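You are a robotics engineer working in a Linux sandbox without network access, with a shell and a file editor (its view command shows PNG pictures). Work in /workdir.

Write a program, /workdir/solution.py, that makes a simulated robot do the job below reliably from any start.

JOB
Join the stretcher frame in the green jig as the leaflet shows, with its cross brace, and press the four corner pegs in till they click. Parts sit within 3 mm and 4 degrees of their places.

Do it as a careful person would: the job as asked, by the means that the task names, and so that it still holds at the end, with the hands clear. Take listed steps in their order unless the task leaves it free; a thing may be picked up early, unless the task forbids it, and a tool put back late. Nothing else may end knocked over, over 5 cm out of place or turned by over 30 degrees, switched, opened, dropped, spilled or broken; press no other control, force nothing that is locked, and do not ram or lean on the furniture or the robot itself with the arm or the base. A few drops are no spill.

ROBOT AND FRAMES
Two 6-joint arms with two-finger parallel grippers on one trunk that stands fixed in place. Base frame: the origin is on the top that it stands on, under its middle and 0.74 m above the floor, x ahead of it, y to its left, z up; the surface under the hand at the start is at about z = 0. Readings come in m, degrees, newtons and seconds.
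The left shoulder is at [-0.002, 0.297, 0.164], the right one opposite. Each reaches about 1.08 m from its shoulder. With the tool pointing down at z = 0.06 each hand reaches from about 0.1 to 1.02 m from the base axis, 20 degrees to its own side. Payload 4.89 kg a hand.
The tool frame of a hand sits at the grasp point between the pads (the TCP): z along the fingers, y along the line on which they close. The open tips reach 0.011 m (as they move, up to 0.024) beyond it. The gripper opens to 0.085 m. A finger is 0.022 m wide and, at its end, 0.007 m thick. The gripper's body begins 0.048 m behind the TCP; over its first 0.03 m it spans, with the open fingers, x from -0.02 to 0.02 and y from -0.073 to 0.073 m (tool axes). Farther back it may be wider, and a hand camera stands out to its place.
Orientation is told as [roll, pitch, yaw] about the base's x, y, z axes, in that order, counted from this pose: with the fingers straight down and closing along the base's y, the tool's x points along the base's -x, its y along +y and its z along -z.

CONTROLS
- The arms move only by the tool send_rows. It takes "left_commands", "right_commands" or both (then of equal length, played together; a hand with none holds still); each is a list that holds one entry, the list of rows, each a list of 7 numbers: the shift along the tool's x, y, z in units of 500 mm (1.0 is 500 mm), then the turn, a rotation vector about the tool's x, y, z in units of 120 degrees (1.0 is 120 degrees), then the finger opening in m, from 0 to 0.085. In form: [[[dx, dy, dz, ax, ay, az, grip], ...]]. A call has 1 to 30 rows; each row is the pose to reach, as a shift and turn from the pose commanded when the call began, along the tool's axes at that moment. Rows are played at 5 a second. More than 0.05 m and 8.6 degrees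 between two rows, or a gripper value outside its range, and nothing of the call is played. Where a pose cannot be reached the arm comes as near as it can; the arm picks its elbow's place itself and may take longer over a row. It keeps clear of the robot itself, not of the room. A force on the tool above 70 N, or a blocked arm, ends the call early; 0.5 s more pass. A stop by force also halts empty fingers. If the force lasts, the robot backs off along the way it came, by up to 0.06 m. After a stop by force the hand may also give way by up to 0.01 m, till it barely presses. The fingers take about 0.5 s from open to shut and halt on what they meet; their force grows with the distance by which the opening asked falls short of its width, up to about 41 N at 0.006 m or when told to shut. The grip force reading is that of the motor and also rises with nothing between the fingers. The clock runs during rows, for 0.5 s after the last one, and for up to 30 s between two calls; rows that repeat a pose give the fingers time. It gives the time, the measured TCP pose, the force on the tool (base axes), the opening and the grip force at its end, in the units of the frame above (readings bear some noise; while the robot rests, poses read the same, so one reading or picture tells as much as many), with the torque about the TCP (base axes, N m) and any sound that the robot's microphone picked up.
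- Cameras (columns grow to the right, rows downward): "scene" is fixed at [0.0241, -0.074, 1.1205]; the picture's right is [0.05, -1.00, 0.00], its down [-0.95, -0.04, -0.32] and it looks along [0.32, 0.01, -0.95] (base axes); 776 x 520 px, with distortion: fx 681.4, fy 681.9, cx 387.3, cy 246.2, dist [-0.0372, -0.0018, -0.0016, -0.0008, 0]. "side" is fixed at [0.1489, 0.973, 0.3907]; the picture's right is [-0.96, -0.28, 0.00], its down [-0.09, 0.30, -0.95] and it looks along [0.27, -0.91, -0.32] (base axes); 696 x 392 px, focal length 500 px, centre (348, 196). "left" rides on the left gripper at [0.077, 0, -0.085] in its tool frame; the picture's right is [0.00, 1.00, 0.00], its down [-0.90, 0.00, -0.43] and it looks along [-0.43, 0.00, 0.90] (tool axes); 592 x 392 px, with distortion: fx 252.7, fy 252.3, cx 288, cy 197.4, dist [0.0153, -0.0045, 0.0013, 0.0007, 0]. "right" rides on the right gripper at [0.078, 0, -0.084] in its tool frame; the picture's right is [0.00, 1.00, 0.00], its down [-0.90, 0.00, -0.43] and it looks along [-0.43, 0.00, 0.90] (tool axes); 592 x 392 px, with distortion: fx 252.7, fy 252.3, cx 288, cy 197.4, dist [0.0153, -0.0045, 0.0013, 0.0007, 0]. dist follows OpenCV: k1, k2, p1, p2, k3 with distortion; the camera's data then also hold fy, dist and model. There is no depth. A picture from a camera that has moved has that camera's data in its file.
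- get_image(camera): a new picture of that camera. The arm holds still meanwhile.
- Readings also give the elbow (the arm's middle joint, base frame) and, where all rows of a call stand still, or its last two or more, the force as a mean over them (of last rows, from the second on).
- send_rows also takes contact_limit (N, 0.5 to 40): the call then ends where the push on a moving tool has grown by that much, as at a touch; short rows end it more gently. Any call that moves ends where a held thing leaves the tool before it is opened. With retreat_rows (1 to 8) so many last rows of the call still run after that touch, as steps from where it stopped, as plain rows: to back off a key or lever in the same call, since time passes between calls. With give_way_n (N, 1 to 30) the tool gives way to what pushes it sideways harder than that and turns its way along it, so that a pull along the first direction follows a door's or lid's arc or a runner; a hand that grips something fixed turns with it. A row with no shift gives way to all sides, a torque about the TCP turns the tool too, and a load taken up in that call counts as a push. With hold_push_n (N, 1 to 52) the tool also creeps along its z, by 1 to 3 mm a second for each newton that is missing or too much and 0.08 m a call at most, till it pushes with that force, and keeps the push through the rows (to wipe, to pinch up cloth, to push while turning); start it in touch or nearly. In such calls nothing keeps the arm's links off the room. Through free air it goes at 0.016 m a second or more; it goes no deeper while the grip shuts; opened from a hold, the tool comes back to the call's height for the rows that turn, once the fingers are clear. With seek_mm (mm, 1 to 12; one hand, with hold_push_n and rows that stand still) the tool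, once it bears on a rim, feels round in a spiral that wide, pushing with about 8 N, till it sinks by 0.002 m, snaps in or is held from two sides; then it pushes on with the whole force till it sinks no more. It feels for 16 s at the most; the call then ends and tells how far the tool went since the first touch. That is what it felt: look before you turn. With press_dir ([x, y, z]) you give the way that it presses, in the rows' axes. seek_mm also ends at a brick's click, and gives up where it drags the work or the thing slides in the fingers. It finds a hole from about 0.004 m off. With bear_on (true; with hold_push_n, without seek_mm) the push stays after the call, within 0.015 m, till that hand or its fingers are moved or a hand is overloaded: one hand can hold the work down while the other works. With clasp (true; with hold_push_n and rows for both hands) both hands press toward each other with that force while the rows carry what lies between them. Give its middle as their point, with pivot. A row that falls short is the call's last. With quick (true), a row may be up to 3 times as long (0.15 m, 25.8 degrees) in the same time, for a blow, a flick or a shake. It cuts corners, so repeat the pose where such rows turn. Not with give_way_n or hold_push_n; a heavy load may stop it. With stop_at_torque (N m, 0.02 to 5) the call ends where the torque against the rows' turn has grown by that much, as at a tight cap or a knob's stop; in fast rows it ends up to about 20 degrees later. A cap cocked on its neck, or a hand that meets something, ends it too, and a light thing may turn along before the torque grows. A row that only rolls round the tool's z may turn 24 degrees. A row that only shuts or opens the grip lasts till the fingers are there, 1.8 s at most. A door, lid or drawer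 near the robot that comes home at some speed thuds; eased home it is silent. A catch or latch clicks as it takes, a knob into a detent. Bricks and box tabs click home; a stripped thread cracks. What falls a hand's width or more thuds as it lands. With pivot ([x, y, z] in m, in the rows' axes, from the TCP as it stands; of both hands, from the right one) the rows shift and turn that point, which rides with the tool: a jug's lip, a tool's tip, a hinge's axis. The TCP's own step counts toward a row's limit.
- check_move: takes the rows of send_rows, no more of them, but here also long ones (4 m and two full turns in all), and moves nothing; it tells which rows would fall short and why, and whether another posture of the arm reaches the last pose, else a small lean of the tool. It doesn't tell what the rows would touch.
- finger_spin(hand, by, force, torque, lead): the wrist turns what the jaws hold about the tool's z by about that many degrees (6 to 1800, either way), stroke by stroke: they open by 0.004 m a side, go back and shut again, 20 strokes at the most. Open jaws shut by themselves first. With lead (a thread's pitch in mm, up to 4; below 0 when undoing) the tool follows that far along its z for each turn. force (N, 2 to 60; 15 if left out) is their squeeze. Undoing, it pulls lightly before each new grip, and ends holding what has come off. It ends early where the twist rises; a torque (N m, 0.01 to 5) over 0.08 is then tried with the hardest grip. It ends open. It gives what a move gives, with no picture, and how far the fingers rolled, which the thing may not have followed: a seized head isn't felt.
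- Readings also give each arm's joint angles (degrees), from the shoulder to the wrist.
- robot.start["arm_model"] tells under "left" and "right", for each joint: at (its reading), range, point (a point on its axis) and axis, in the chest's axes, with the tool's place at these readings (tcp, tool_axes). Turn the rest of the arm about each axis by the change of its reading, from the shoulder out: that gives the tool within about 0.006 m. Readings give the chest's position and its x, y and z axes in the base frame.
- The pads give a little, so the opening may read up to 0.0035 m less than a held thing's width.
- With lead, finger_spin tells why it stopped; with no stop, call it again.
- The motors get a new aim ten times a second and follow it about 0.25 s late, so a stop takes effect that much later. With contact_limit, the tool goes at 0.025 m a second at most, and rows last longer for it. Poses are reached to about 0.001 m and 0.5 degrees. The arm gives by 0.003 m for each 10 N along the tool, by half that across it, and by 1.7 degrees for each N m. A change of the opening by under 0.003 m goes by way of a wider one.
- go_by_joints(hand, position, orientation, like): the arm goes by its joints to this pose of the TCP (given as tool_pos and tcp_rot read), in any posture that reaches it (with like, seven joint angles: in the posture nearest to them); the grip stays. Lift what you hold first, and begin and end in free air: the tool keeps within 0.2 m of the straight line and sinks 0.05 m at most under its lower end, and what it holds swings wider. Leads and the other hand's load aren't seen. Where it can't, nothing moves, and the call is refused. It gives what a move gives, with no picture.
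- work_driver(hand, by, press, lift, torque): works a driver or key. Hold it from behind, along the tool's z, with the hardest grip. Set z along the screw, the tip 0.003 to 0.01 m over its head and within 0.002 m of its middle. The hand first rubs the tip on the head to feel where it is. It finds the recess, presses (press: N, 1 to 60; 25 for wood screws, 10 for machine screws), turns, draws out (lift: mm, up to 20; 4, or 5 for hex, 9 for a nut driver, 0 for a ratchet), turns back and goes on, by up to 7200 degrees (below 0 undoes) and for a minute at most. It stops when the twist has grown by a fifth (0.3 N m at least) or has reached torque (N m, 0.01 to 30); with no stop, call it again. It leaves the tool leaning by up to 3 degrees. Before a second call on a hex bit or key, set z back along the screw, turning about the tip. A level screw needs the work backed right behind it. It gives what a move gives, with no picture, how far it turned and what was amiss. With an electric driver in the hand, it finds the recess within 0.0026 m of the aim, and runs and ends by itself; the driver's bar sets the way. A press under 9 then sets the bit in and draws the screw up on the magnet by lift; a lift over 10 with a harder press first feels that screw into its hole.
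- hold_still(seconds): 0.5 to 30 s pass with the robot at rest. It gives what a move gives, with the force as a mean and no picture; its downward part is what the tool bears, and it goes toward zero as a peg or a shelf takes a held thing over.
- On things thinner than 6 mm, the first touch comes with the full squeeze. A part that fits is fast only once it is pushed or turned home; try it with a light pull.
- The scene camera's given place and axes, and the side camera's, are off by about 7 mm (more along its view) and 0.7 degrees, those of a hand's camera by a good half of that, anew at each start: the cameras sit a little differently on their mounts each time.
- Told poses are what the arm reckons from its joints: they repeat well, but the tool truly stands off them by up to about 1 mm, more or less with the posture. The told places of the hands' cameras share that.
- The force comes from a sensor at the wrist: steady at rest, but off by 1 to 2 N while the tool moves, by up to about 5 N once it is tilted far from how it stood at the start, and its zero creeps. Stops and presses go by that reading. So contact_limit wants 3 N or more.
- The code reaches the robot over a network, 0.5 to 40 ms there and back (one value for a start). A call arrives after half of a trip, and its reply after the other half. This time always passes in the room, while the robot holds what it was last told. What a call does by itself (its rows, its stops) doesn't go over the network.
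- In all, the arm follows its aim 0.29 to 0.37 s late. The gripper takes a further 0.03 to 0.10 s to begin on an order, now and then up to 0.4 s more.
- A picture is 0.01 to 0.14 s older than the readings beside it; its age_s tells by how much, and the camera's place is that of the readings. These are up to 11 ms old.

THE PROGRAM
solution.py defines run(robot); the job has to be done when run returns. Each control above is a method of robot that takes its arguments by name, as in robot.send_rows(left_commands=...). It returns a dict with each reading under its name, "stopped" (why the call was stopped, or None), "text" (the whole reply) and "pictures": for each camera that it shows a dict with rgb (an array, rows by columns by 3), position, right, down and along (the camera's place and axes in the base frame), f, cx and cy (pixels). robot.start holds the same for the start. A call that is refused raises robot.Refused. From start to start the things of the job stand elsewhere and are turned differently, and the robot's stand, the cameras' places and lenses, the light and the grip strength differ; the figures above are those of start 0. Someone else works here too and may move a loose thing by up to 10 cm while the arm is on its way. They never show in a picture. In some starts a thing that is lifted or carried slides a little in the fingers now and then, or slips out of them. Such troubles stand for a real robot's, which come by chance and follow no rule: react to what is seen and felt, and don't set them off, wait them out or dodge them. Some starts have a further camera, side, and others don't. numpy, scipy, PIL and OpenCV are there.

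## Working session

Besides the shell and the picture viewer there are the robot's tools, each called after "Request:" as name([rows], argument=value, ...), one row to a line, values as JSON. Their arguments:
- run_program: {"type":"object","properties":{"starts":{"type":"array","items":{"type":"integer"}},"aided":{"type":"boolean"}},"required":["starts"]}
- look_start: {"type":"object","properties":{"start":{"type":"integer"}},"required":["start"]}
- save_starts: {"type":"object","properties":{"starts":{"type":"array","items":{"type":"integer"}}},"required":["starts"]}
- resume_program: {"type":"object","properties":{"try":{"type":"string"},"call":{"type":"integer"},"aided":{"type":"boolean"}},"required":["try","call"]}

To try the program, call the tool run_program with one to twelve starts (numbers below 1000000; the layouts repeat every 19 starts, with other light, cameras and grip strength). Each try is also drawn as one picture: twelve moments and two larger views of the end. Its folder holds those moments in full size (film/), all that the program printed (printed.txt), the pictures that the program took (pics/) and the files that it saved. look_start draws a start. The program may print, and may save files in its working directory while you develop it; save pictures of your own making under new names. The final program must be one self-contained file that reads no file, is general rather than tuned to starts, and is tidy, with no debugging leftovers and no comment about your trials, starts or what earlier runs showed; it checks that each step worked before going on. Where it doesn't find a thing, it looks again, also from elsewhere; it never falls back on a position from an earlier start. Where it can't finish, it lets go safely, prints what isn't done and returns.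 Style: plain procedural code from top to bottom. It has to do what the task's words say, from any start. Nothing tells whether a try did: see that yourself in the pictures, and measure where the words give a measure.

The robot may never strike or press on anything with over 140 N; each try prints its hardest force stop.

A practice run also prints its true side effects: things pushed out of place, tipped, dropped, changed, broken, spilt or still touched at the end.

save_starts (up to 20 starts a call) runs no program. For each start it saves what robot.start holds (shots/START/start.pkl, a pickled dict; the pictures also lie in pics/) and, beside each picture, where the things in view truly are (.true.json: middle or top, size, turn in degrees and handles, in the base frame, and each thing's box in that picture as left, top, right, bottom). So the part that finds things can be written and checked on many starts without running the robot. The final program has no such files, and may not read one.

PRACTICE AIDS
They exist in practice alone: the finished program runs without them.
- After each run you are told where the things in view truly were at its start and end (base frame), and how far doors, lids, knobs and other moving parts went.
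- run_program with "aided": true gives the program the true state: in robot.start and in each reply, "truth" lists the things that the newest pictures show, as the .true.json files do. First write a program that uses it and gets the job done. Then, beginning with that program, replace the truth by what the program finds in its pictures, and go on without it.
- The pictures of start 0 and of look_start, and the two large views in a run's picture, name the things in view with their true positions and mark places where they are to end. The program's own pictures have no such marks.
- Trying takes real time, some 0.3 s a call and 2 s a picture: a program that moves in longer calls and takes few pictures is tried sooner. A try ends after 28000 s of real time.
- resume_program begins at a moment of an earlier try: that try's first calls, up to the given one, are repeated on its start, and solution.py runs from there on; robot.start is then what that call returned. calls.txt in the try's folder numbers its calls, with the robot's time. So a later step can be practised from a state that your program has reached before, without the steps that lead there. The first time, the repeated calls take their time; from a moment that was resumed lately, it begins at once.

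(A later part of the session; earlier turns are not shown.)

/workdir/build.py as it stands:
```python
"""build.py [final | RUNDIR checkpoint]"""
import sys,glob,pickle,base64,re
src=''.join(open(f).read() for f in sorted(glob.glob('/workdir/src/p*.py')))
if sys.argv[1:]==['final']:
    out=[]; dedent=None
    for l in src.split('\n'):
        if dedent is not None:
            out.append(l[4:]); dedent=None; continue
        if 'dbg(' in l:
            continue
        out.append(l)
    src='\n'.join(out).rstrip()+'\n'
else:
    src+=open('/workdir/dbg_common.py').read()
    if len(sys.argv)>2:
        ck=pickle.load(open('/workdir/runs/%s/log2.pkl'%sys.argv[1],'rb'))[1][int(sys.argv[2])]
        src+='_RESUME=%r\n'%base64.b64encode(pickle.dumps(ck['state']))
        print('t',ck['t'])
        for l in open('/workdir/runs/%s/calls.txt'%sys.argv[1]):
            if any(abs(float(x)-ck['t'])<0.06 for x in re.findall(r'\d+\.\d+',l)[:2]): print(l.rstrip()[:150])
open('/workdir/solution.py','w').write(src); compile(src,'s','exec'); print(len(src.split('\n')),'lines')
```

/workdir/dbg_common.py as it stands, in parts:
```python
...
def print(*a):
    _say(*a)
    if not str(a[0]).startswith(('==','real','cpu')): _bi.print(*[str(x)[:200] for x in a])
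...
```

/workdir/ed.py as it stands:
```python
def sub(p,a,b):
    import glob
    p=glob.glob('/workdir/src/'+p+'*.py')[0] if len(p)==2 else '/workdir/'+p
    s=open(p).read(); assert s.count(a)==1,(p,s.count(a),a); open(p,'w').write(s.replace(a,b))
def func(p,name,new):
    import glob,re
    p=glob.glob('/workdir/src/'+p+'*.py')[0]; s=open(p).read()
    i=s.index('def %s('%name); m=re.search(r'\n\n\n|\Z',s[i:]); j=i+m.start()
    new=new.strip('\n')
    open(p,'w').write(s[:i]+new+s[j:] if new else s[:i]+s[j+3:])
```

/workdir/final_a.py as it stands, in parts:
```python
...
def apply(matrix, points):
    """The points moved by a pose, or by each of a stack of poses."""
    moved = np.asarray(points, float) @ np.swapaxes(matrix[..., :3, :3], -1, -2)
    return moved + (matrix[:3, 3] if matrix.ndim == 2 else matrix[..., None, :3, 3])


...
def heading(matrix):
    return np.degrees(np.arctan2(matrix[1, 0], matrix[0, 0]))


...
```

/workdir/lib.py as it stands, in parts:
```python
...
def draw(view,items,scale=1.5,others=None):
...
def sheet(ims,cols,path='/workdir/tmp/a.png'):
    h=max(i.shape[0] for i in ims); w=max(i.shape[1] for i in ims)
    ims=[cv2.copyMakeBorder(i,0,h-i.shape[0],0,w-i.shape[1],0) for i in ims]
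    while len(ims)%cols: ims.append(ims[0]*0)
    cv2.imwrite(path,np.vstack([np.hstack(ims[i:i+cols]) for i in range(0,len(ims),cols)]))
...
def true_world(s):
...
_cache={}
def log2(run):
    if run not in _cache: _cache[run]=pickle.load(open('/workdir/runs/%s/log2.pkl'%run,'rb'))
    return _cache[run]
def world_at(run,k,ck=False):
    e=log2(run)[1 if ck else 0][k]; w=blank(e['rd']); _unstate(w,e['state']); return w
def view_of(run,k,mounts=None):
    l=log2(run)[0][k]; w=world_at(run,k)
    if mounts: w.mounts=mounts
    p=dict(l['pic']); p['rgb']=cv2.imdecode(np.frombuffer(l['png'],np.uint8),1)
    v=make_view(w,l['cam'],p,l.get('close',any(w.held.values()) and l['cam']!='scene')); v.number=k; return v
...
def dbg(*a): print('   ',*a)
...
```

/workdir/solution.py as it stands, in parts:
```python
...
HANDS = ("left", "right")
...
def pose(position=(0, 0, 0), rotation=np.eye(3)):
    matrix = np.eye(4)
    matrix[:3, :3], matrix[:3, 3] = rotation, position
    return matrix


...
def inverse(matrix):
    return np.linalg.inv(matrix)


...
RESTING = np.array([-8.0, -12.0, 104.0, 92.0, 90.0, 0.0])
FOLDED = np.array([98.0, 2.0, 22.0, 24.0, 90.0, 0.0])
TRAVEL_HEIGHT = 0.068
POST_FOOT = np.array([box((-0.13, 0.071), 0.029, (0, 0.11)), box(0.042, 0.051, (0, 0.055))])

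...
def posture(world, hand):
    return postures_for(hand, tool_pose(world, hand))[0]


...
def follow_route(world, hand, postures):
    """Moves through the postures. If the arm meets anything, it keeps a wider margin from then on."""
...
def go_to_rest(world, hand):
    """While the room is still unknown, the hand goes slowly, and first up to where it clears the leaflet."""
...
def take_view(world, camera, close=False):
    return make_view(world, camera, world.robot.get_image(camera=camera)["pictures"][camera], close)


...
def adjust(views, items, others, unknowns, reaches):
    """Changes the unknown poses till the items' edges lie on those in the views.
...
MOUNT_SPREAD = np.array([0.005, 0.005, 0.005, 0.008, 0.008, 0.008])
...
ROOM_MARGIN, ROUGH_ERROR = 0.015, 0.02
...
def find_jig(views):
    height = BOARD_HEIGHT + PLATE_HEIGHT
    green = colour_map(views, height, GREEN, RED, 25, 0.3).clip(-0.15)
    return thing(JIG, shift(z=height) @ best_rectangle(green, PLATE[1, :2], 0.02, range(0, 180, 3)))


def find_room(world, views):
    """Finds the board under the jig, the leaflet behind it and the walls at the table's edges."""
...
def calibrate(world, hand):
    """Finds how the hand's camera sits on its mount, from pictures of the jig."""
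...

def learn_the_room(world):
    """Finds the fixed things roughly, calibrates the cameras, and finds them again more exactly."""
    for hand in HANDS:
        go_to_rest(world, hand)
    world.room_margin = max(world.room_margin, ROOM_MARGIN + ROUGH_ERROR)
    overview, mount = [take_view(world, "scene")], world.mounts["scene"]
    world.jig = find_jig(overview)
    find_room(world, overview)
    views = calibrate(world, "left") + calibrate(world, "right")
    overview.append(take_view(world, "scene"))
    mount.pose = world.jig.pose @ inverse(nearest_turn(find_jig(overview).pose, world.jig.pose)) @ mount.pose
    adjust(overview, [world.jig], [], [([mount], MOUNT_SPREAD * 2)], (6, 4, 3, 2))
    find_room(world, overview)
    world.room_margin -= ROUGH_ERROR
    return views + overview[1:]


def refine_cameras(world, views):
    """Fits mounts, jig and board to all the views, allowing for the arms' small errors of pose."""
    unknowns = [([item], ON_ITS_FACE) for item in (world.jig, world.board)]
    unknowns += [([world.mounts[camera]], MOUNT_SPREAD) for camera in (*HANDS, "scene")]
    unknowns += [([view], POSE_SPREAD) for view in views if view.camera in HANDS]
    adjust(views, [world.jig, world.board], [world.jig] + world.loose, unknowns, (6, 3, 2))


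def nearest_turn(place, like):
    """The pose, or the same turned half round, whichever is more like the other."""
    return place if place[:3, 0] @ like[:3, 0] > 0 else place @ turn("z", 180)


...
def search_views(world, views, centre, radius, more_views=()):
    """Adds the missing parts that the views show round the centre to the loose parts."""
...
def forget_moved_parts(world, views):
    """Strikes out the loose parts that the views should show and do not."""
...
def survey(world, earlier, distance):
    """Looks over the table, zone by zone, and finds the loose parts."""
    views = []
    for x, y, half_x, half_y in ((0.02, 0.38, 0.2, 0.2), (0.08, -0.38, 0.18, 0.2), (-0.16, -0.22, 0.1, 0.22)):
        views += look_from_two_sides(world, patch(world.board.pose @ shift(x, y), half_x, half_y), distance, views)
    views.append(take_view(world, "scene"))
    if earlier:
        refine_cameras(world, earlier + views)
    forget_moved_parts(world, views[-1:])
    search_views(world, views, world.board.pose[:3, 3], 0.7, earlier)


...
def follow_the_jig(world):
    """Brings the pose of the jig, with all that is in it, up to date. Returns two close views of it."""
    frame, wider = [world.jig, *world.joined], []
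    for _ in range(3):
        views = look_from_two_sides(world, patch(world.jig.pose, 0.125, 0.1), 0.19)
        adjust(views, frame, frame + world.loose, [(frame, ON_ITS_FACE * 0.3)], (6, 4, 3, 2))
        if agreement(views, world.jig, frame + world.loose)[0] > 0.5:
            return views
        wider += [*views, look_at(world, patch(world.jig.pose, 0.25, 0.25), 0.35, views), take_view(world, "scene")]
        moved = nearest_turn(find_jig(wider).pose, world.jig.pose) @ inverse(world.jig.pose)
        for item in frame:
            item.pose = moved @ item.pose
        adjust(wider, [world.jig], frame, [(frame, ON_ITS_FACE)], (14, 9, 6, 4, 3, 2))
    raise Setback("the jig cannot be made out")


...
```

```bash
cd /workdir; cp -r src src_bak38; cat > tmp/e75.py <<'E'
import sys; sys.path.insert(0,'/workdir')
from ed import *
func('p4','learn_the_room','''
def look_out(world, hand):
    """Pictures of the table from high over the arm's place of rest, where nothing can be in its way."""
    views = []
    for goal in LOOKOUTS:
        follow_route(world, hand, np.linspace(posture(world, hand), goal, 30))
        views.append(take_view(world, hand))
    follow_route(world, hand, np.linspace(posture(world, hand), RESTING, 30))
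    return views


def views_from_overhead(world):
    """A picture from the scene camera, or none if that stands too low to look down on the table."""
    return [take_view(world, "scene")] if world.mounts["scene"].pose[2, 2] < -0.7 else []


def learn_the_room(world):
    """Finds the fixed things roughly, calibrates the cameras, and finds them again more exactly."""
    for hand in HANDS:
        go_to_rest(world, hand)
    world.room_margin = max(world.room_margin, ROOM_MARGIN + ROUGH_ERROR)
    overview, overhead = look_out(world, "left") + look_out(world, "right"), views_from_overhead(world)
    world.jig = find_jig(overview)
    find_room(world, overview)
    views = calibrate(world, "left") + calibrate(world, "right")
    for view in overhead:
        seen = nearest_turn(find_jig([view]).pose, world.jig.pose)
        view.mount.pose = world.jig.pose @ inverse(seen) @ view.mount.pose
        adjust([view], [world.jig], [], [([view.mount], MOUNT_SPREAD * 2)], (6, 4, 3, 2))
    find_room(world, overview + overhead)
    world.room_margin -= ROUGH_ERROR
    return views + overhead
''')
sub('p2','''FOLDED = np.array([98.0, 2.0, 22.0, 24.0, 90.0, 0.0])
''','''FOLDED = np.array([98.0, 2.0, 22.0, 24.0, 90.0, 0.0])
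LOOKOUTS = np.array([[0.0, -20.0, 75.0, bend, 90.0, 0.0] for bend in (45.0, 75.0)])
''')
sub('p5','''    views.append(take_view(world, "scene"))
    if earlier:
        refine_cameras(world, earlier + views)
    forget_moved_parts(world, views[-1:])
    search_views(world, views, world.board.pose[:3, 3], 0.7, earlier)''','''    overhead = views_from_overhead(world)
    if earlier:
        refine_cameras(world, earlier + views + overhead)
    forget_moved_parts(world, overhead or views)
    search_views(world, views + overhead, world.board.pose[:3, 3], 0.7, earlier)''')
sub('p8','''views), take_view(world, "scene")]''','''views), *views_from_overhead(world)]''')
E
python tmp/e75.py; python build.py; echo "MOST_IDLE_STEPS=1" >> solution.py
```

```text
2181 lines
```

Request:
run_program(starts=[1003,157,136,107,70,129,154,999999])

```text
start 1003: the program ran to its end; ended at 150 s after 74 calls; force stops 0; side effects: none; picture: runs/041_start1003/film.png
truly, at the start (base frame, m): stretcher jig middle [0.324, 0.11, 0.028], turned 88.0 degrees; long stretcher bar middle [0.309, 0.3, 0.023], turned 0.0 degrees; short stretcher bar middle [0.309, -0.104, 0.023], turned 0.0 degrees; long stretcher bar middle [0.386, 0.353, 0.023], turned -3.0 degrees; short stretcher bar middle [0.303, -0.205, 0.023], turned -8.0 degrees; cross brace middle [0.249, 0.551, 0.009], turned -168.0 degrees; corner peg middle [0.136, -0.196, 0.014], turned 89.0 degrees; corner peg middle [0.232, -0.35, 0.014], turned -71.0 degrees; corner peg middle [0.351, -0.311, 0.014], turned -149.0 degrees; corner peg middle [0.166, -0.023, 0.028], turned 71.0 degrees
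truly, at the end (base frame, m): stretcher jig middle [0.324, 0.11, 0.028], turned 88.0 degrees; long stretcher bar middle [0.309, 0.3, 0.023], turned 0.0 degrees; short stretcher bar middle [0.309, -0.104, 0.023], turned 0.0 degrees; long stretcher bar middle [0.386, 0.353, 0.023], turned -3.0 degrees; short stretcher bar middle [0.303, -0.205, 0.023], turned -8.0 degrees; cross brace middle [0.249, 0.551, 0.009], turned -168.0 degrees; corner peg middle [0.136, -0.196, 0.014], turned 89.0 degrees; corner peg middle [0.232, -0.35, 0.014], turned -71.0 degrees; corner peg middle [0.351, -0.311, 0.014], turned -149.0 degrees; corner peg middle [0.166, -0.023, 0.028], turned 71.0 degrees; stretcher leaflet middle [0.577, 0.098, 0.133], turned -90.0 degrees; stretcher work board middle [0.309, 0.098, 0.016], turned -90.0 degrees
Not done: 2 of 2 long bars not joined.
Not done: 1 of 1 cross braces not joined.
Not done: 2 of 2 short bars not joined.
Not done: 4 of 4 pegs not joined.

start 157: the program ran to its end; ended at 200 s after 90 calls; force stops 0; side effects: none; picture: runs/041_start157/film.png
truly, at the start (base frame, m): stretcher jig middle [0.293, 0.002, 0.028], turned 179.0 degrees; long stretcher bar middle [0.359, 0.25, 0.023], turned 0.0 degrees; short stretcher bar middle [0.359, -0.154, 0.023], turned 0.0 degrees; long stretcher bar middle [0.256, 0.322, 0.023], turned -176.0 degrees; short stretcher bar middle [0.491, -0.382, 0.009], turned -176.0 degrees; cross brace middle [0.401, 0.457, 0.021], turned -52.0 degrees; corner peg middle [0.229, -0.403, 0.014], turned 83.0 degrees; corner peg middle [0.198, -0.148, 0.014], turned 76.0 degrees; corner peg middle [0.139, -0.309, 0.008], turned 27.0 degrees; corner peg middle [0.512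, -0.31, 0.028], turned -42.0 degrees; stretcher work board middle [0.359, 0.048, 0.016], turned -90.0 degrees; stretcher leaflet middle [0.631, 0.029, 0.133], turned -90.0 degrees
truly, at the end (base frame, m): stretcher jig middle [0.293, 0.002, 0.028], turned 179.0 degrees; long stretcher bar middle [0.359, 0.25, 0.023], turned 0.0 degrees; short stretcher bar middle [0.359, -0.154, 0.023], turned 0.0 degrees; long stretcher bar middle [0.256, 0.322, 0.023], turned -176.0 degrees; short stretcher bar middle [0.491, -0.382, 0.009], turned -176.0 degrees; cross brace middle [0.401, 0.457, 0.021], turned -52.0 degrees; corner peg middle [0.229, -0.403, 0.014], turned 83.0 degrees; corner peg middle [0.198, -0.148, 0.014], turned 76.0 degrees; corner peg middle [0.139, -0.309, 0.008], turned 27.0 degrees; corner peg middle [0.512, -0.31, 0.028], turned -42.0 degrees; stretcher leaflet middle [0.631, 0.029, 0.133], turned -90.0 degrees
Not done: 2 of 2 long bars not joined.
Not done: 1 of 1 cross braces not joined.
Not done: 2 of 2 short bars not joined.
Not done: 4 of 4 pegs not joined.

start 136: the program ran to its end; ended at 180 s after 83 calls; force stops 0; side effects: none; picture: runs/041_start136/film.png
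truly, at the start (base frame, m): stretcher jig middle [0.359, 0.098, 0.028], turned -90.0 degrees; long stretcher bar middle [0.35, 0.524, 0.009], turned 176.0 degrees; short stretcher bar middle [0.392, -0.157, 0.023], turned 8.0 degrees; long stretcher bar middle [0.359, 0.368, 0.023], turned 0.0 degrees; short stretcher bar middle [0.194, -0.319, 0.009], turned -15.0 degrees; cross brace middle [0.283, 0.455, 0.023], turned -169.0 degrees; corner peg middle [0.545, -0.241, 0.014], turned 42.0 degrees; corner peg middle [0.459, -0.079, 0.028], turned -155.0 degrees; corner peg middle [0.342, -0.347, 0.008], turned -60.0 degrees; corner peg middle [0.436, -0.24, 0.028], turned -108.0 degrees; stretcher leaflet middle [0.634, 0.133, 0.133], turned -90.0 degrees; stretcher work board middle [0.359, 0.098, 0.016], turned -90.0 degrees
truly, at the end (base frame, m): stretcher jig middle [0.359, 0.098, 0.028], turned -90.0 degrees; long stretcher bar middle [0.35, 0.524, 0.009], turned 176.0 degrees; short stretcher bar middle [0.392, -0.157, 0.023], turned 8.0 degrees; long stretcher bar middle [0.359, 0.368, 0.023], turned 0.0 degrees; short stretcher bar middle [0.194, -0.319, 0.009], turned -15.0 degrees; cross brace middle [0.283, 0.455, 0.023], turned -169.0 degrees; corner peg middle [0.545, -0.241, 0.014], turned 42.0 degrees; corner peg middle [0.459, -0.079, 0.028], turned -155.0 degrees; corner peg middle [0.342, -0.347, 0.008], turned -60.0 degrees; corner peg middle [0.436, -0.24, 0.028], turned -108.0 degrees; stretcher leaflet middle [0.634, 0.133, 0.133], turned -90.0 degrees; stretcher work board middle [0.359, 0.098, 0.016], turned -90.0 degrees
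Not done: 2 of 2 long bars not joined.
Not done: 1 of 1 cross braces not joined.
Not done: 2 of 2 short bars not joined.
Not done: 4 of 4 pegs not joined.

start 107: the program ran to its end; ended at 172 s after 80 calls; force stops 0; side effects: none; picture: runs/041_start107/film.png
truly, at the start (base frame, m): stretcher jig middle [0.355, -0.068, 0.028], turned -90.0 degrees; long stretcher bar middle [0.359, 0.15, 0.023], turned 0.0 degrees; short stretcher bar middle [0.285, -0.286, 0.023], turned 4.0 degrees; long stretcher bar middle [0.359, 0.218, 0.023], turned 0.0 degrees; short stretcher bar middle [0.518, -0.472, 0.016], turned 69.0 degrees; cross brace middle [0.323, 0.311, 0.023], turned -162.0 degrees; corner peg middle [0.276, -0.355, 0.028], turned 120.0 degrees; corner peg middle [0.406, -0.371, 0.028], turned -83.0 degrees; corner peg middle [0.144, -0.128, 0.014], turned 172.0 degrees; corner peg middle [0.327, -0.475, 0.014], turned -130.0 degrees; stretcher work board middle [0.359, -0.052, 0.016], turned -90.0 degrees; stretcher leaflet middle [0.627, -0.052, 0.133], turned -90.0 degrees
truly, at the end (base frame, m): stretcher jig middle [0.355, -0.068, 0.028], turned -90.0 degrees; long stretcher bar middle [0.359, 0.15, 0.023], turned 0.0 degrees; short stretcher bar middle [0.285, -0.286, 0.023], turned 4.0 degrees; long stretcher bar middle [0.359, 0.218, 0.023], turned 0.0 degrees; short stretcher bar middle [0.518, -0.472, 0.016], turned 69.0 degrees; cross brace middle [0.323, 0.311, 0.023], turned -162.0 degrees; corner peg middle [0.276, -0.355, 0.028], turned 120.0 degrees; corner peg middle [0.406, -0.371, 0.028], turned -83.0 degrees; corner peg middle [0.144, -0.128, 0.014], turned 172.0 degrees; corner peg middle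 [0.327, -0.475, 0.014], turned -130.0 degrees; stretcher leaflet middle [0.627, -0.052, 0.133], turned -90.0 degrees; stretcher work board middle [0.359, -0.052, 0.016], turned -90.0 degrees
Not done: 2 of 2 long bars not joined.
Not done: 1 of 1 cross braces not joined.
Not done: 2 of 2 short bars not joined.
Not done: 4 of 4 pegs not joined.

start 70: the program ran to its end; ended at 180 s after 85 calls; force stops 0; side effects: none; picture: runs/041_start70/film.png
truly, at the start (base frame, m): stretcher jig middle [0.309, 0.098, 0.028], turned -90.0 degrees; long stretcher bar middle [0.309, 0.3, 0.023], turned 0.0 degrees; short stretcher bar middle [0.478, -0.3, 0.02], turned 123.0 degrees; long stretcher bar middle [0.309, 0.368, 0.023], turned 0.0 degrees; short stretcher bar middle [0.309, -0.172, 0.023], turned 0.0 degrees; cross brace middle [0.297, 0.517, 0.018], turned 19.0 degrees; corner peg middle [0.278, -0.356, 0.014], turned 9.0 degrees; corner peg middle [0.093, -0.194, 0.008], turned -84.0 degrees; corner peg middle [0.141, -0.145, 0.014], turned -87.0 degrees; stretcher leaflet middle [0.577, 0.098, 0.133], turned -90.0 degrees; stretcher work board middle [0.309, 0.098, 0.016], turned -90.0 degrees
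truly, at the end (base frame, m): stretcher jig middle [0.309, 0.098, 0.028], turned -90.0 degrees; long stretcher bar middle [0.309, 0.3, 0.023], turned 0.0 degrees; short stretcher bar middle [0.478, -0.3, 0.02], turned 123.0 degrees; long stretcher bar middle [0.309, 0.368, 0.023], turned 0.0 degrees; short stretcher bar middle [0.309, -0.172, 0.023], turned 0.0 degrees; cross brace middle [0.297, 0.517, 0.018], turned 19.0 degrees; corner peg middle [0.278, -0.356, 0.014], turned 9.0 degrees; corner peg middle [0.093, -0.194, 0.008], turned -84.0 degrees; corner peg middle [0.122, -0.275, 0.014], turned -128.0 degrees; corner peg middle [0.141, -0.145, 0.014], turned -87.0 degrees; stretcher leaflet middle [0.577, 0.098, 0.133], turned -90.0 degrees; stretcher work board middle [0.309, 0.098, 0.016], turned -90.0 degrees
Not done: 2 of 2 long bars not joined.
Not done: 1 of 1 cross braces not joined.
Not done: 2 of 2 short bars not joined.
Not done: 4 of 4 pegs not joined.

start 129: the program ran to its end; ended at 174 s after 82 calls; force stops 0; side effects: none; picture: runs/041_start129/film.png
truly, at the start (base frame, m): stretcher jig middle [0.324, 0.11, 0.028], turned 88.0 degrees; long stretcher bar middle [0.309, 0.3, 0.023], turned 0.0 degrees; short stretcher bar middle [0.309, -0.104, 0.023], turned 0.0 degrees; long stretcher bar middle [0.386, 0.353, 0.023], turned -3.0 degrees; short stretcher bar middle [0.303, -0.205, 0.023], turned -8.0 degrees; cross brace middle [0.249, 0.551, 0.009], turned -168.0 degrees; corner peg middle [0.136, -0.196, 0.014], turned 89.0 degrees; corner peg middle [0.232, -0.35, 0.014], turned -71.0 degrees; corner peg middle [0.351, -0.311, 0.014], turned -149.0 degrees; corner peg middle [0.166, -0.023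, 0.028], turned 71.0 degrees
truly, at the end (base frame, m): stretcher jig middle [0.324, 0.11, 0.028], turned 88.0 degrees; long stretcher bar middle [0.309, 0.3, 0.023], turned 0.0 degrees; short stretcher bar middle [0.309, -0.104, 0.023], turned 0.0 degrees; long stretcher bar middle [0.386, 0.353, 0.023], turned -3.0 degrees; short stretcher bar middle [0.303, -0.205, 0.023], turned -8.0 degrees; cross brace middle [0.249, 0.551, 0.009], turned -168.0 degrees; corner peg middle [0.136, -0.196, 0.014], turned 89.0 degrees; corner peg middle [0.232, -0.35, 0.014], turned -71.0 degrees; corner peg middle [0.351, -0.311, 0.014], turned -149.0 degrees; corner peg middle [0.166, -0.023, 0.028], turned 71.0 degrees; stretcher leaflet middle [0.577, 0.098, 0.133], turned -90.0 degrees; stretcher work board middle [0.309, 0.098, 0.016], turned -90.0 degrees
Not done: 2 of 2 long bars not joined.
Not done: 1 of 1 cross braces not joined.
Not done: 2 of 2 short bars not joined.
Not done: 4 of 4 pegs not joined.

start 154: the program ran to its end; ended at 182 s after 84 calls; force stops 0; side effects: none; picture: runs/041_start154/film.png
truly, at the start (base frame, m): stretcher jig middle [0.359, 0.048, 0.028], turned -90.0 degrees; long stretcher bar middle [0.359, 0.25, 0.023], turned 0.0 degrees; short stretcher bar middle [0.359, -0.154, 0.023], turned 0.0 degrees; long stretcher bar middle [0.359, 0.318, 0.023], turned 0.0 degrees; short stretcher bar middle [0.503, -0.326, 0.023], turned -84.0 degrees; cross brace middle [0.283, 0.414, 0.023], turned 157.0 degrees; corner peg middle [0.177, -0.015, 0.014], turned -9.0 degrees; corner peg middle [0.208, -0.116, 0.028], turned 153.0 degrees; corner peg middle [0.221, -0.388, 0.014], turned 173.0 degrees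; corner peg middle [0.344, -0.364, 0.014], turned -36.0 degrees; stretcher leaflet middle [0.632, 0.062, 0.133], turned -89.0 degrees; stretcher work board middle [0.359, 0.048, 0.016], turned -90.0 degrees
truly, at the end (base frame, m): stretcher jig middle [0.359, 0.048, 0.028], turned -90.0 degrees; long stretcher bar middle [0.359, 0.25, 0.023], turned 0.0 degrees; short stretcher bar middle [0.359, -0.154, 0.023], turned 0.0 degrees; long stretcher bar middle [0.359, 0.318, 0.023], turned 0.0 degrees; short stretcher bar middle [0.503, -0.326, 0.023], turned -84.0 degrees; cross brace middle [0.283, 0.414, 0.023], turned 157.0 degrees; corner peg middle [0.177, -0.015, 0.014], turned -9.0 degrees; corner peg middle [0.208, -0.116, 0.028], turned 153.0 degrees; corner peg middle [0.221, -0.388, 0.014], turned 173.0 degrees; corner peg middle [0.344, -0.364, 0.014], turned -36.0 degrees; stretcher leaflet middle [0.632, 0.062, 0.133], turned -89.0 degrees
Not done: 2 of 2 long bars not joined.
Not done: 1 of 1 cross braces not joined.
Not done: 2 of 2 short bars not joined.
Not done: 4 of 4 pegs not joined.

start 999999: the program ran to its end; ended at 204 s after 93 calls; force stops 0; side effects: none; picture: runs/041_start999999/film.png
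truly, at the start (base frame, m): stretcher jig middle [0.309, 0.098, 0.028], turned -90.0 degrees; long stretcher bar middle [0.309, 0.3, 0.023], turned 0.0 degrees; short stretcher bar middle [0.292, -0.136, 0.023], turned 177.0 degrees; long stretcher bar middle [0.325, 0.371, 0.023], turned -169.0 degrees; short stretcher bar middle [0.273, -0.199, 0.023], turned 6.0 degrees; cross brace middle [0.247, 0.463, 0.023], turned -177.0 degrees; corner peg middle [0.429, -0.156, 0.028], turned -173.0 degrees; corner peg middle [0.142, -0.056, 0.014], turned -179.0 degrees; corner peg middle [0.469, -0.216, 0.014], turned 151.0 degrees; corner peg middle [0.24, -0.341, 0.014], turned -76.0 degrees; stretcher leaflet middle [0.58, 0.102, 0.133], turned -91.0 degrees; stretcher work board middle [0.309, 0.098, 0.016], turned -90.0 degrees
truly, at the end (base frame, m): stretcher jig middle [0.309, 0.098, 0.028], turned -90.0 degrees; long stretcher bar middle [0.309, 0.3, 0.023], turned 0.0 degrees; short stretcher bar middle [0.292, -0.136, 0.023], turned 177.0 degrees; long stretcher bar middle [0.325, 0.371, 0.023], turned -169.0 degrees; short stretcher bar middle [0.273, -0.199, 0.023], turned 6.0 degrees; cross brace middle [0.247, 0.463, 0.023], turned -177.0 degrees; corner peg middle [0.429, -0.156, 0.028], turned -173.0 degrees; corner peg middle [0.142, -0.056, 0.014], turned -179.0 degrees; corner peg middle [0.469, -0.216, 0.014], turned 151.0 degrees; corner peg middle [0.24, -0.341, 0.014], turned -76.0 degrees; stretcher leaflet middle [0.58, 0.102, 0.133], turned -91.0 degrees; stretcher work board middle [0.309, 0.098, 0.016], turned -90.0 degrees
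Not done: 2 of 2 long bars not joined.
Not done: 1 of 1 cross braces not joined.
Not done: 2 of 2 short bars not joined.
Not done: 4 of 4 pegs not joined.
```

```bash
cd /workdir; cp final_a.py solution.py; cat > t_room.py <<'E'
"""t_room.py BATCH: room estimates (first, final, final from the hand views only) against the truth"""
from lib import *
import glob,sys,lib
e=lambda a,b:((a-b)*1000).round().astype(int)
def line(w,T):
    top=lambda l:apply(l.pose,[(0,-.21,.3),(0,.21,.3)])
    return 'jig %s board %s %.1f leaf %s tops %s walls %s'%(e(w.jig.pose[:2,3],T.jig.pose[:2,3]),e(w.board.pose[:2,3],T.board.pose[:2,3]),heading(w.board.pose),e(w.leaflet.pose[:3,3],T.leaflet.pose[:3,3]),e(top(w.leaflet),top(T.leaflet)).ravel(),e(np.array([w.right_wall,w.far_wall]),np.array([T.right_wall,T.far_wall])))
for d in sorted(glob.glob('/workdir/runs/%s_*'%sys.argv[1])):
    run=d.split('/')[-1]; s=int(run.split('start')[1]); L=log2(run)[0]; T=true_world(s%19)
    w=world_at(run,0); V=[view_of(run,k) for k in range(4)]; w.jig=find_jig(V); find_room(w,V); print(run,'first',line(w,T))
    w=world_at(run,len(L)-1)
    V=[view_of(run,k,w.mounts) for k in range(5)]
    if len(sys.argv)>2: sheet([draw(v,[w.board,w.jig,w.leaflet],1.2) for v in V[:4]],2,'/workdir/tmp/room_%d.png'%s)
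    find_room(w,V[:4]); print('          hands',line(w,T))
    if V[4].camera=='scene': find_room(w,V); print('           both',line(w,T))
    print('     found',open(d+'/dbg.txt').read().count('found'),'doubtful',open(d+'/dbg.txt').read().count('doubtful')); lib._cache.clear()
E
python t_room.py 041 pics
```

```text
041_start1003 first jig [ -4 -10] board [-4  5] -0.5 leaf [-3 -1 -7] tops [  1  -3 -11   5  -3 -10] walls [ 4 -4]
          hands jig [0 1] board [0 1] -0.0 leaf [ 2  1 -1] tops [ 2  2 -1  0  2  0] walls [4 6]
     found 9 doubtful 0
041_start107 first jig [0 3] board [-3 -4] -0.3 leaf [ 0  5 -5] tops [ 4  3 -8  5  3 -7] walls [-1  1]
          hands jig [0 0] board [ 0 -1] -0.1 leaf [ 0 -1  2] tops [-1 -1  2  0 -1  2] walls [4 6]
           both jig [0 0] board [ 1 -1] -0.2 leaf [ 0 -1  2] tops [-1 -2  1  0 -2  2] walls [4 1]
     found 8 doubtful 0
041_start129 first jig [-4  0] board [-2  0] 0.2 leaf [-3  1  4] tops [-3 -1  2 -5 -1  6] walls [9 1]
          hands jig [0 1] board [0 1] -0.1 leaf [-1  1  1] tops [-1  0  1 -1  0  2] walls [4 6]
           both jig [0 1] board [0 0] -0.0 leaf [-1  0  1] tops [ 0  1  1 -1  1  2] walls [4 6]
     found 9 doubtful 0
041_start136 first jig [-4 -8] board [-2 -5] 0.0 leaf [-1 -5 -2] tops [ 2 -4 -4  1 -4 -4] walls [-1  1]
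          hands jig [0 0] board [0 1] 0.0 leaf [0 1 1] tops [2 1 0 0 1 0] walls [4 1]
           both jig [0 0] board [0 1] -0.0 leaf [-1  0  1] tops [2 1 0 0 1 0] walls [4 1]
     found 9 doubtful 0
041_start154 first jig [ 1 -3] board [-2 -3] 0.1 leaf [ 0 -3 -5] tops [ 8 -1 -9 -2 -1 -6] walls [4 1]
          hands jig [0 0] board [ 0 -1] -0.0 leaf [-1 -1  1] tops [ 1  1  1 -5  1  2] walls [4 1]
           both jig [0 0] board [-1 -1] 0.0 leaf [-2 -1  1] tops [ 3  0  0 -4  0  1] walls [4 1]
     found 8 doubtful 0
041_start157 first jig [-3  3] board [-5 -7] -0.1 leaf [-1  7 -7] tops [  6   6 -13   8   6 -11] walls [-6  1]
          hands jig [0 0] board [0 0] 0.1 leaf [-1  1  1] tops [-2  0  1  0  0  1] walls [4 1]
           both jig [0 0] board [ 0 -1] 0.1 leaf [-1  1  1] tops [-1  1  1  1  1  1] walls [4 6]
     found 9 doubtful 0
041_start70 first jig [-4  2] board [-6 -1] 0.5 leaf [-5  0 -6] tops [  0   2  -7  -1   2 -10] walls [ 4 -4]
          hands jig [0 0] board [-1 -2] -0.1 leaf [-2 -1  0] tops [-2 -1  1  1 -1 -2] walls [4 6]
           both jig [0 0] board [ 0 -1] -0.2 leaf [-1 -1  0] tops [-2  0  1  0  0 -1] walls [4 1]
     found 9 doubtful 0
041_start999999 first jig [ 1 -8] board [ 1 -7] -0.1 leaf [ 1 -3  2] tops [-4 -4  3  6 -4  0] walls [-1  6]
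          hands jig [0 0] board [ 1 -2] 0.5 leaf [ 1 -1  2] tops [-2 -1  3  4 -1  0] walls [-1  1]
           both jig [0 0] board [ 0 -1] 0.1 leaf [1 0 1] tops [-2 -2  2  4 -2  1] walls [4 1]
     found 9 doubtful 0
```

```bash
cd /workdir && python build.py final && awk 'length>120' solution.py | head && grep -n dbg solution.py | head; wc -l solution.py; python -c "import ast;ast.parse(open('solution.py').read())" && cp solution.py final_b.py; diff final_a.py final_b.py | head -200
```

```text
2065 lines
2064 solution.py
303a304
> LOOKOUTS = np.array([[0.0, -20.0, 75.0, bend, 90.0, 0.0] for bend in (45.0, 75.0)])
965a967,981
> def look_out(world, hand):
>     """Pictures of the table from high over the arm's place of rest, where nothing can be in its way."""
>     views = []
>     for goal in LOOKOUTS:
>         follow_route(world, hand, np.linspace(posture(world, hand), goal, 30))
>         views.append(take_view(world, hand))
>     follow_route(world, hand, np.linspace(posture(world, hand), RESTING, 30))
>     return views
> 
> 
> def views_from_overhead(world):
>     """A picture from the scene camera, or none if that stands too low to look down on the table."""
>     return [take_view(world, "scene")] if world.mounts["scene"].pose[2, 2] < -0.7 else []
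> 
> 
971c987
<     overview, mount = [take_view(world, "scene")], world.mounts["scene"]
---
>     overview, overhead = look_out(world, "left") + look_out(world, "right"), views_from_overhead(world)
975,978c991,995
<     overview.append(take_view(world, "scene"))
<     mount.pose = world.jig.pose @ inverse(nearest_turn(find_jig(overview).pose, world.jig.pose)) @ mount.pose
<     adjust(overview, [world.jig], [], [([mount], MOUNT_SPREAD * 2)], (6, 4, 3, 2))
<     find_room(world, overview)
---
>     for view in overhead:
>         seen = nearest_turn(find_jig([view]).pose, world.jig.pose)
>         view.mount.pose = world.jig.pose @ inverse(seen) @ view.mount.pose
>         adjust([view], [world.jig], [], [([view.mount], MOUNT_SPREAD * 2)], (6, 4, 3, 2))
>     find_room(world, overview + overhead)
980c997
<     return views + overview[1:]
---
>     return views + overhead
1264c1281
<     views.append(take_view(world, "scene"))
---
>     overhead = views_from_overhead(world)
1266,1268c1283,1285
<         refine_cameras(world, earlier + views)
<     forget_moved_parts(world, views[-1:])
<     search_views(world, views, world.board.pose[:3, 3], 0.7, earlier)
---
>         refine_cameras(world, earlier + views + overhead)
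>     forget_moved_parts(world, overhead or views)
>     search_views(world, views + overhead, world.board.pose[:3, 3], 0.7, earlier)
1818c1835
<         wider += [*views, look_at(world, patch(world.jig.pose, 0.25, 0.25), 0.35, views), take_view(world, "scene")]
---
>         wider += [*views, look_at(world, patch(world.jig.pose, 0.25, 0.25), 0.35, views), *views_from_overhead(world)]
```

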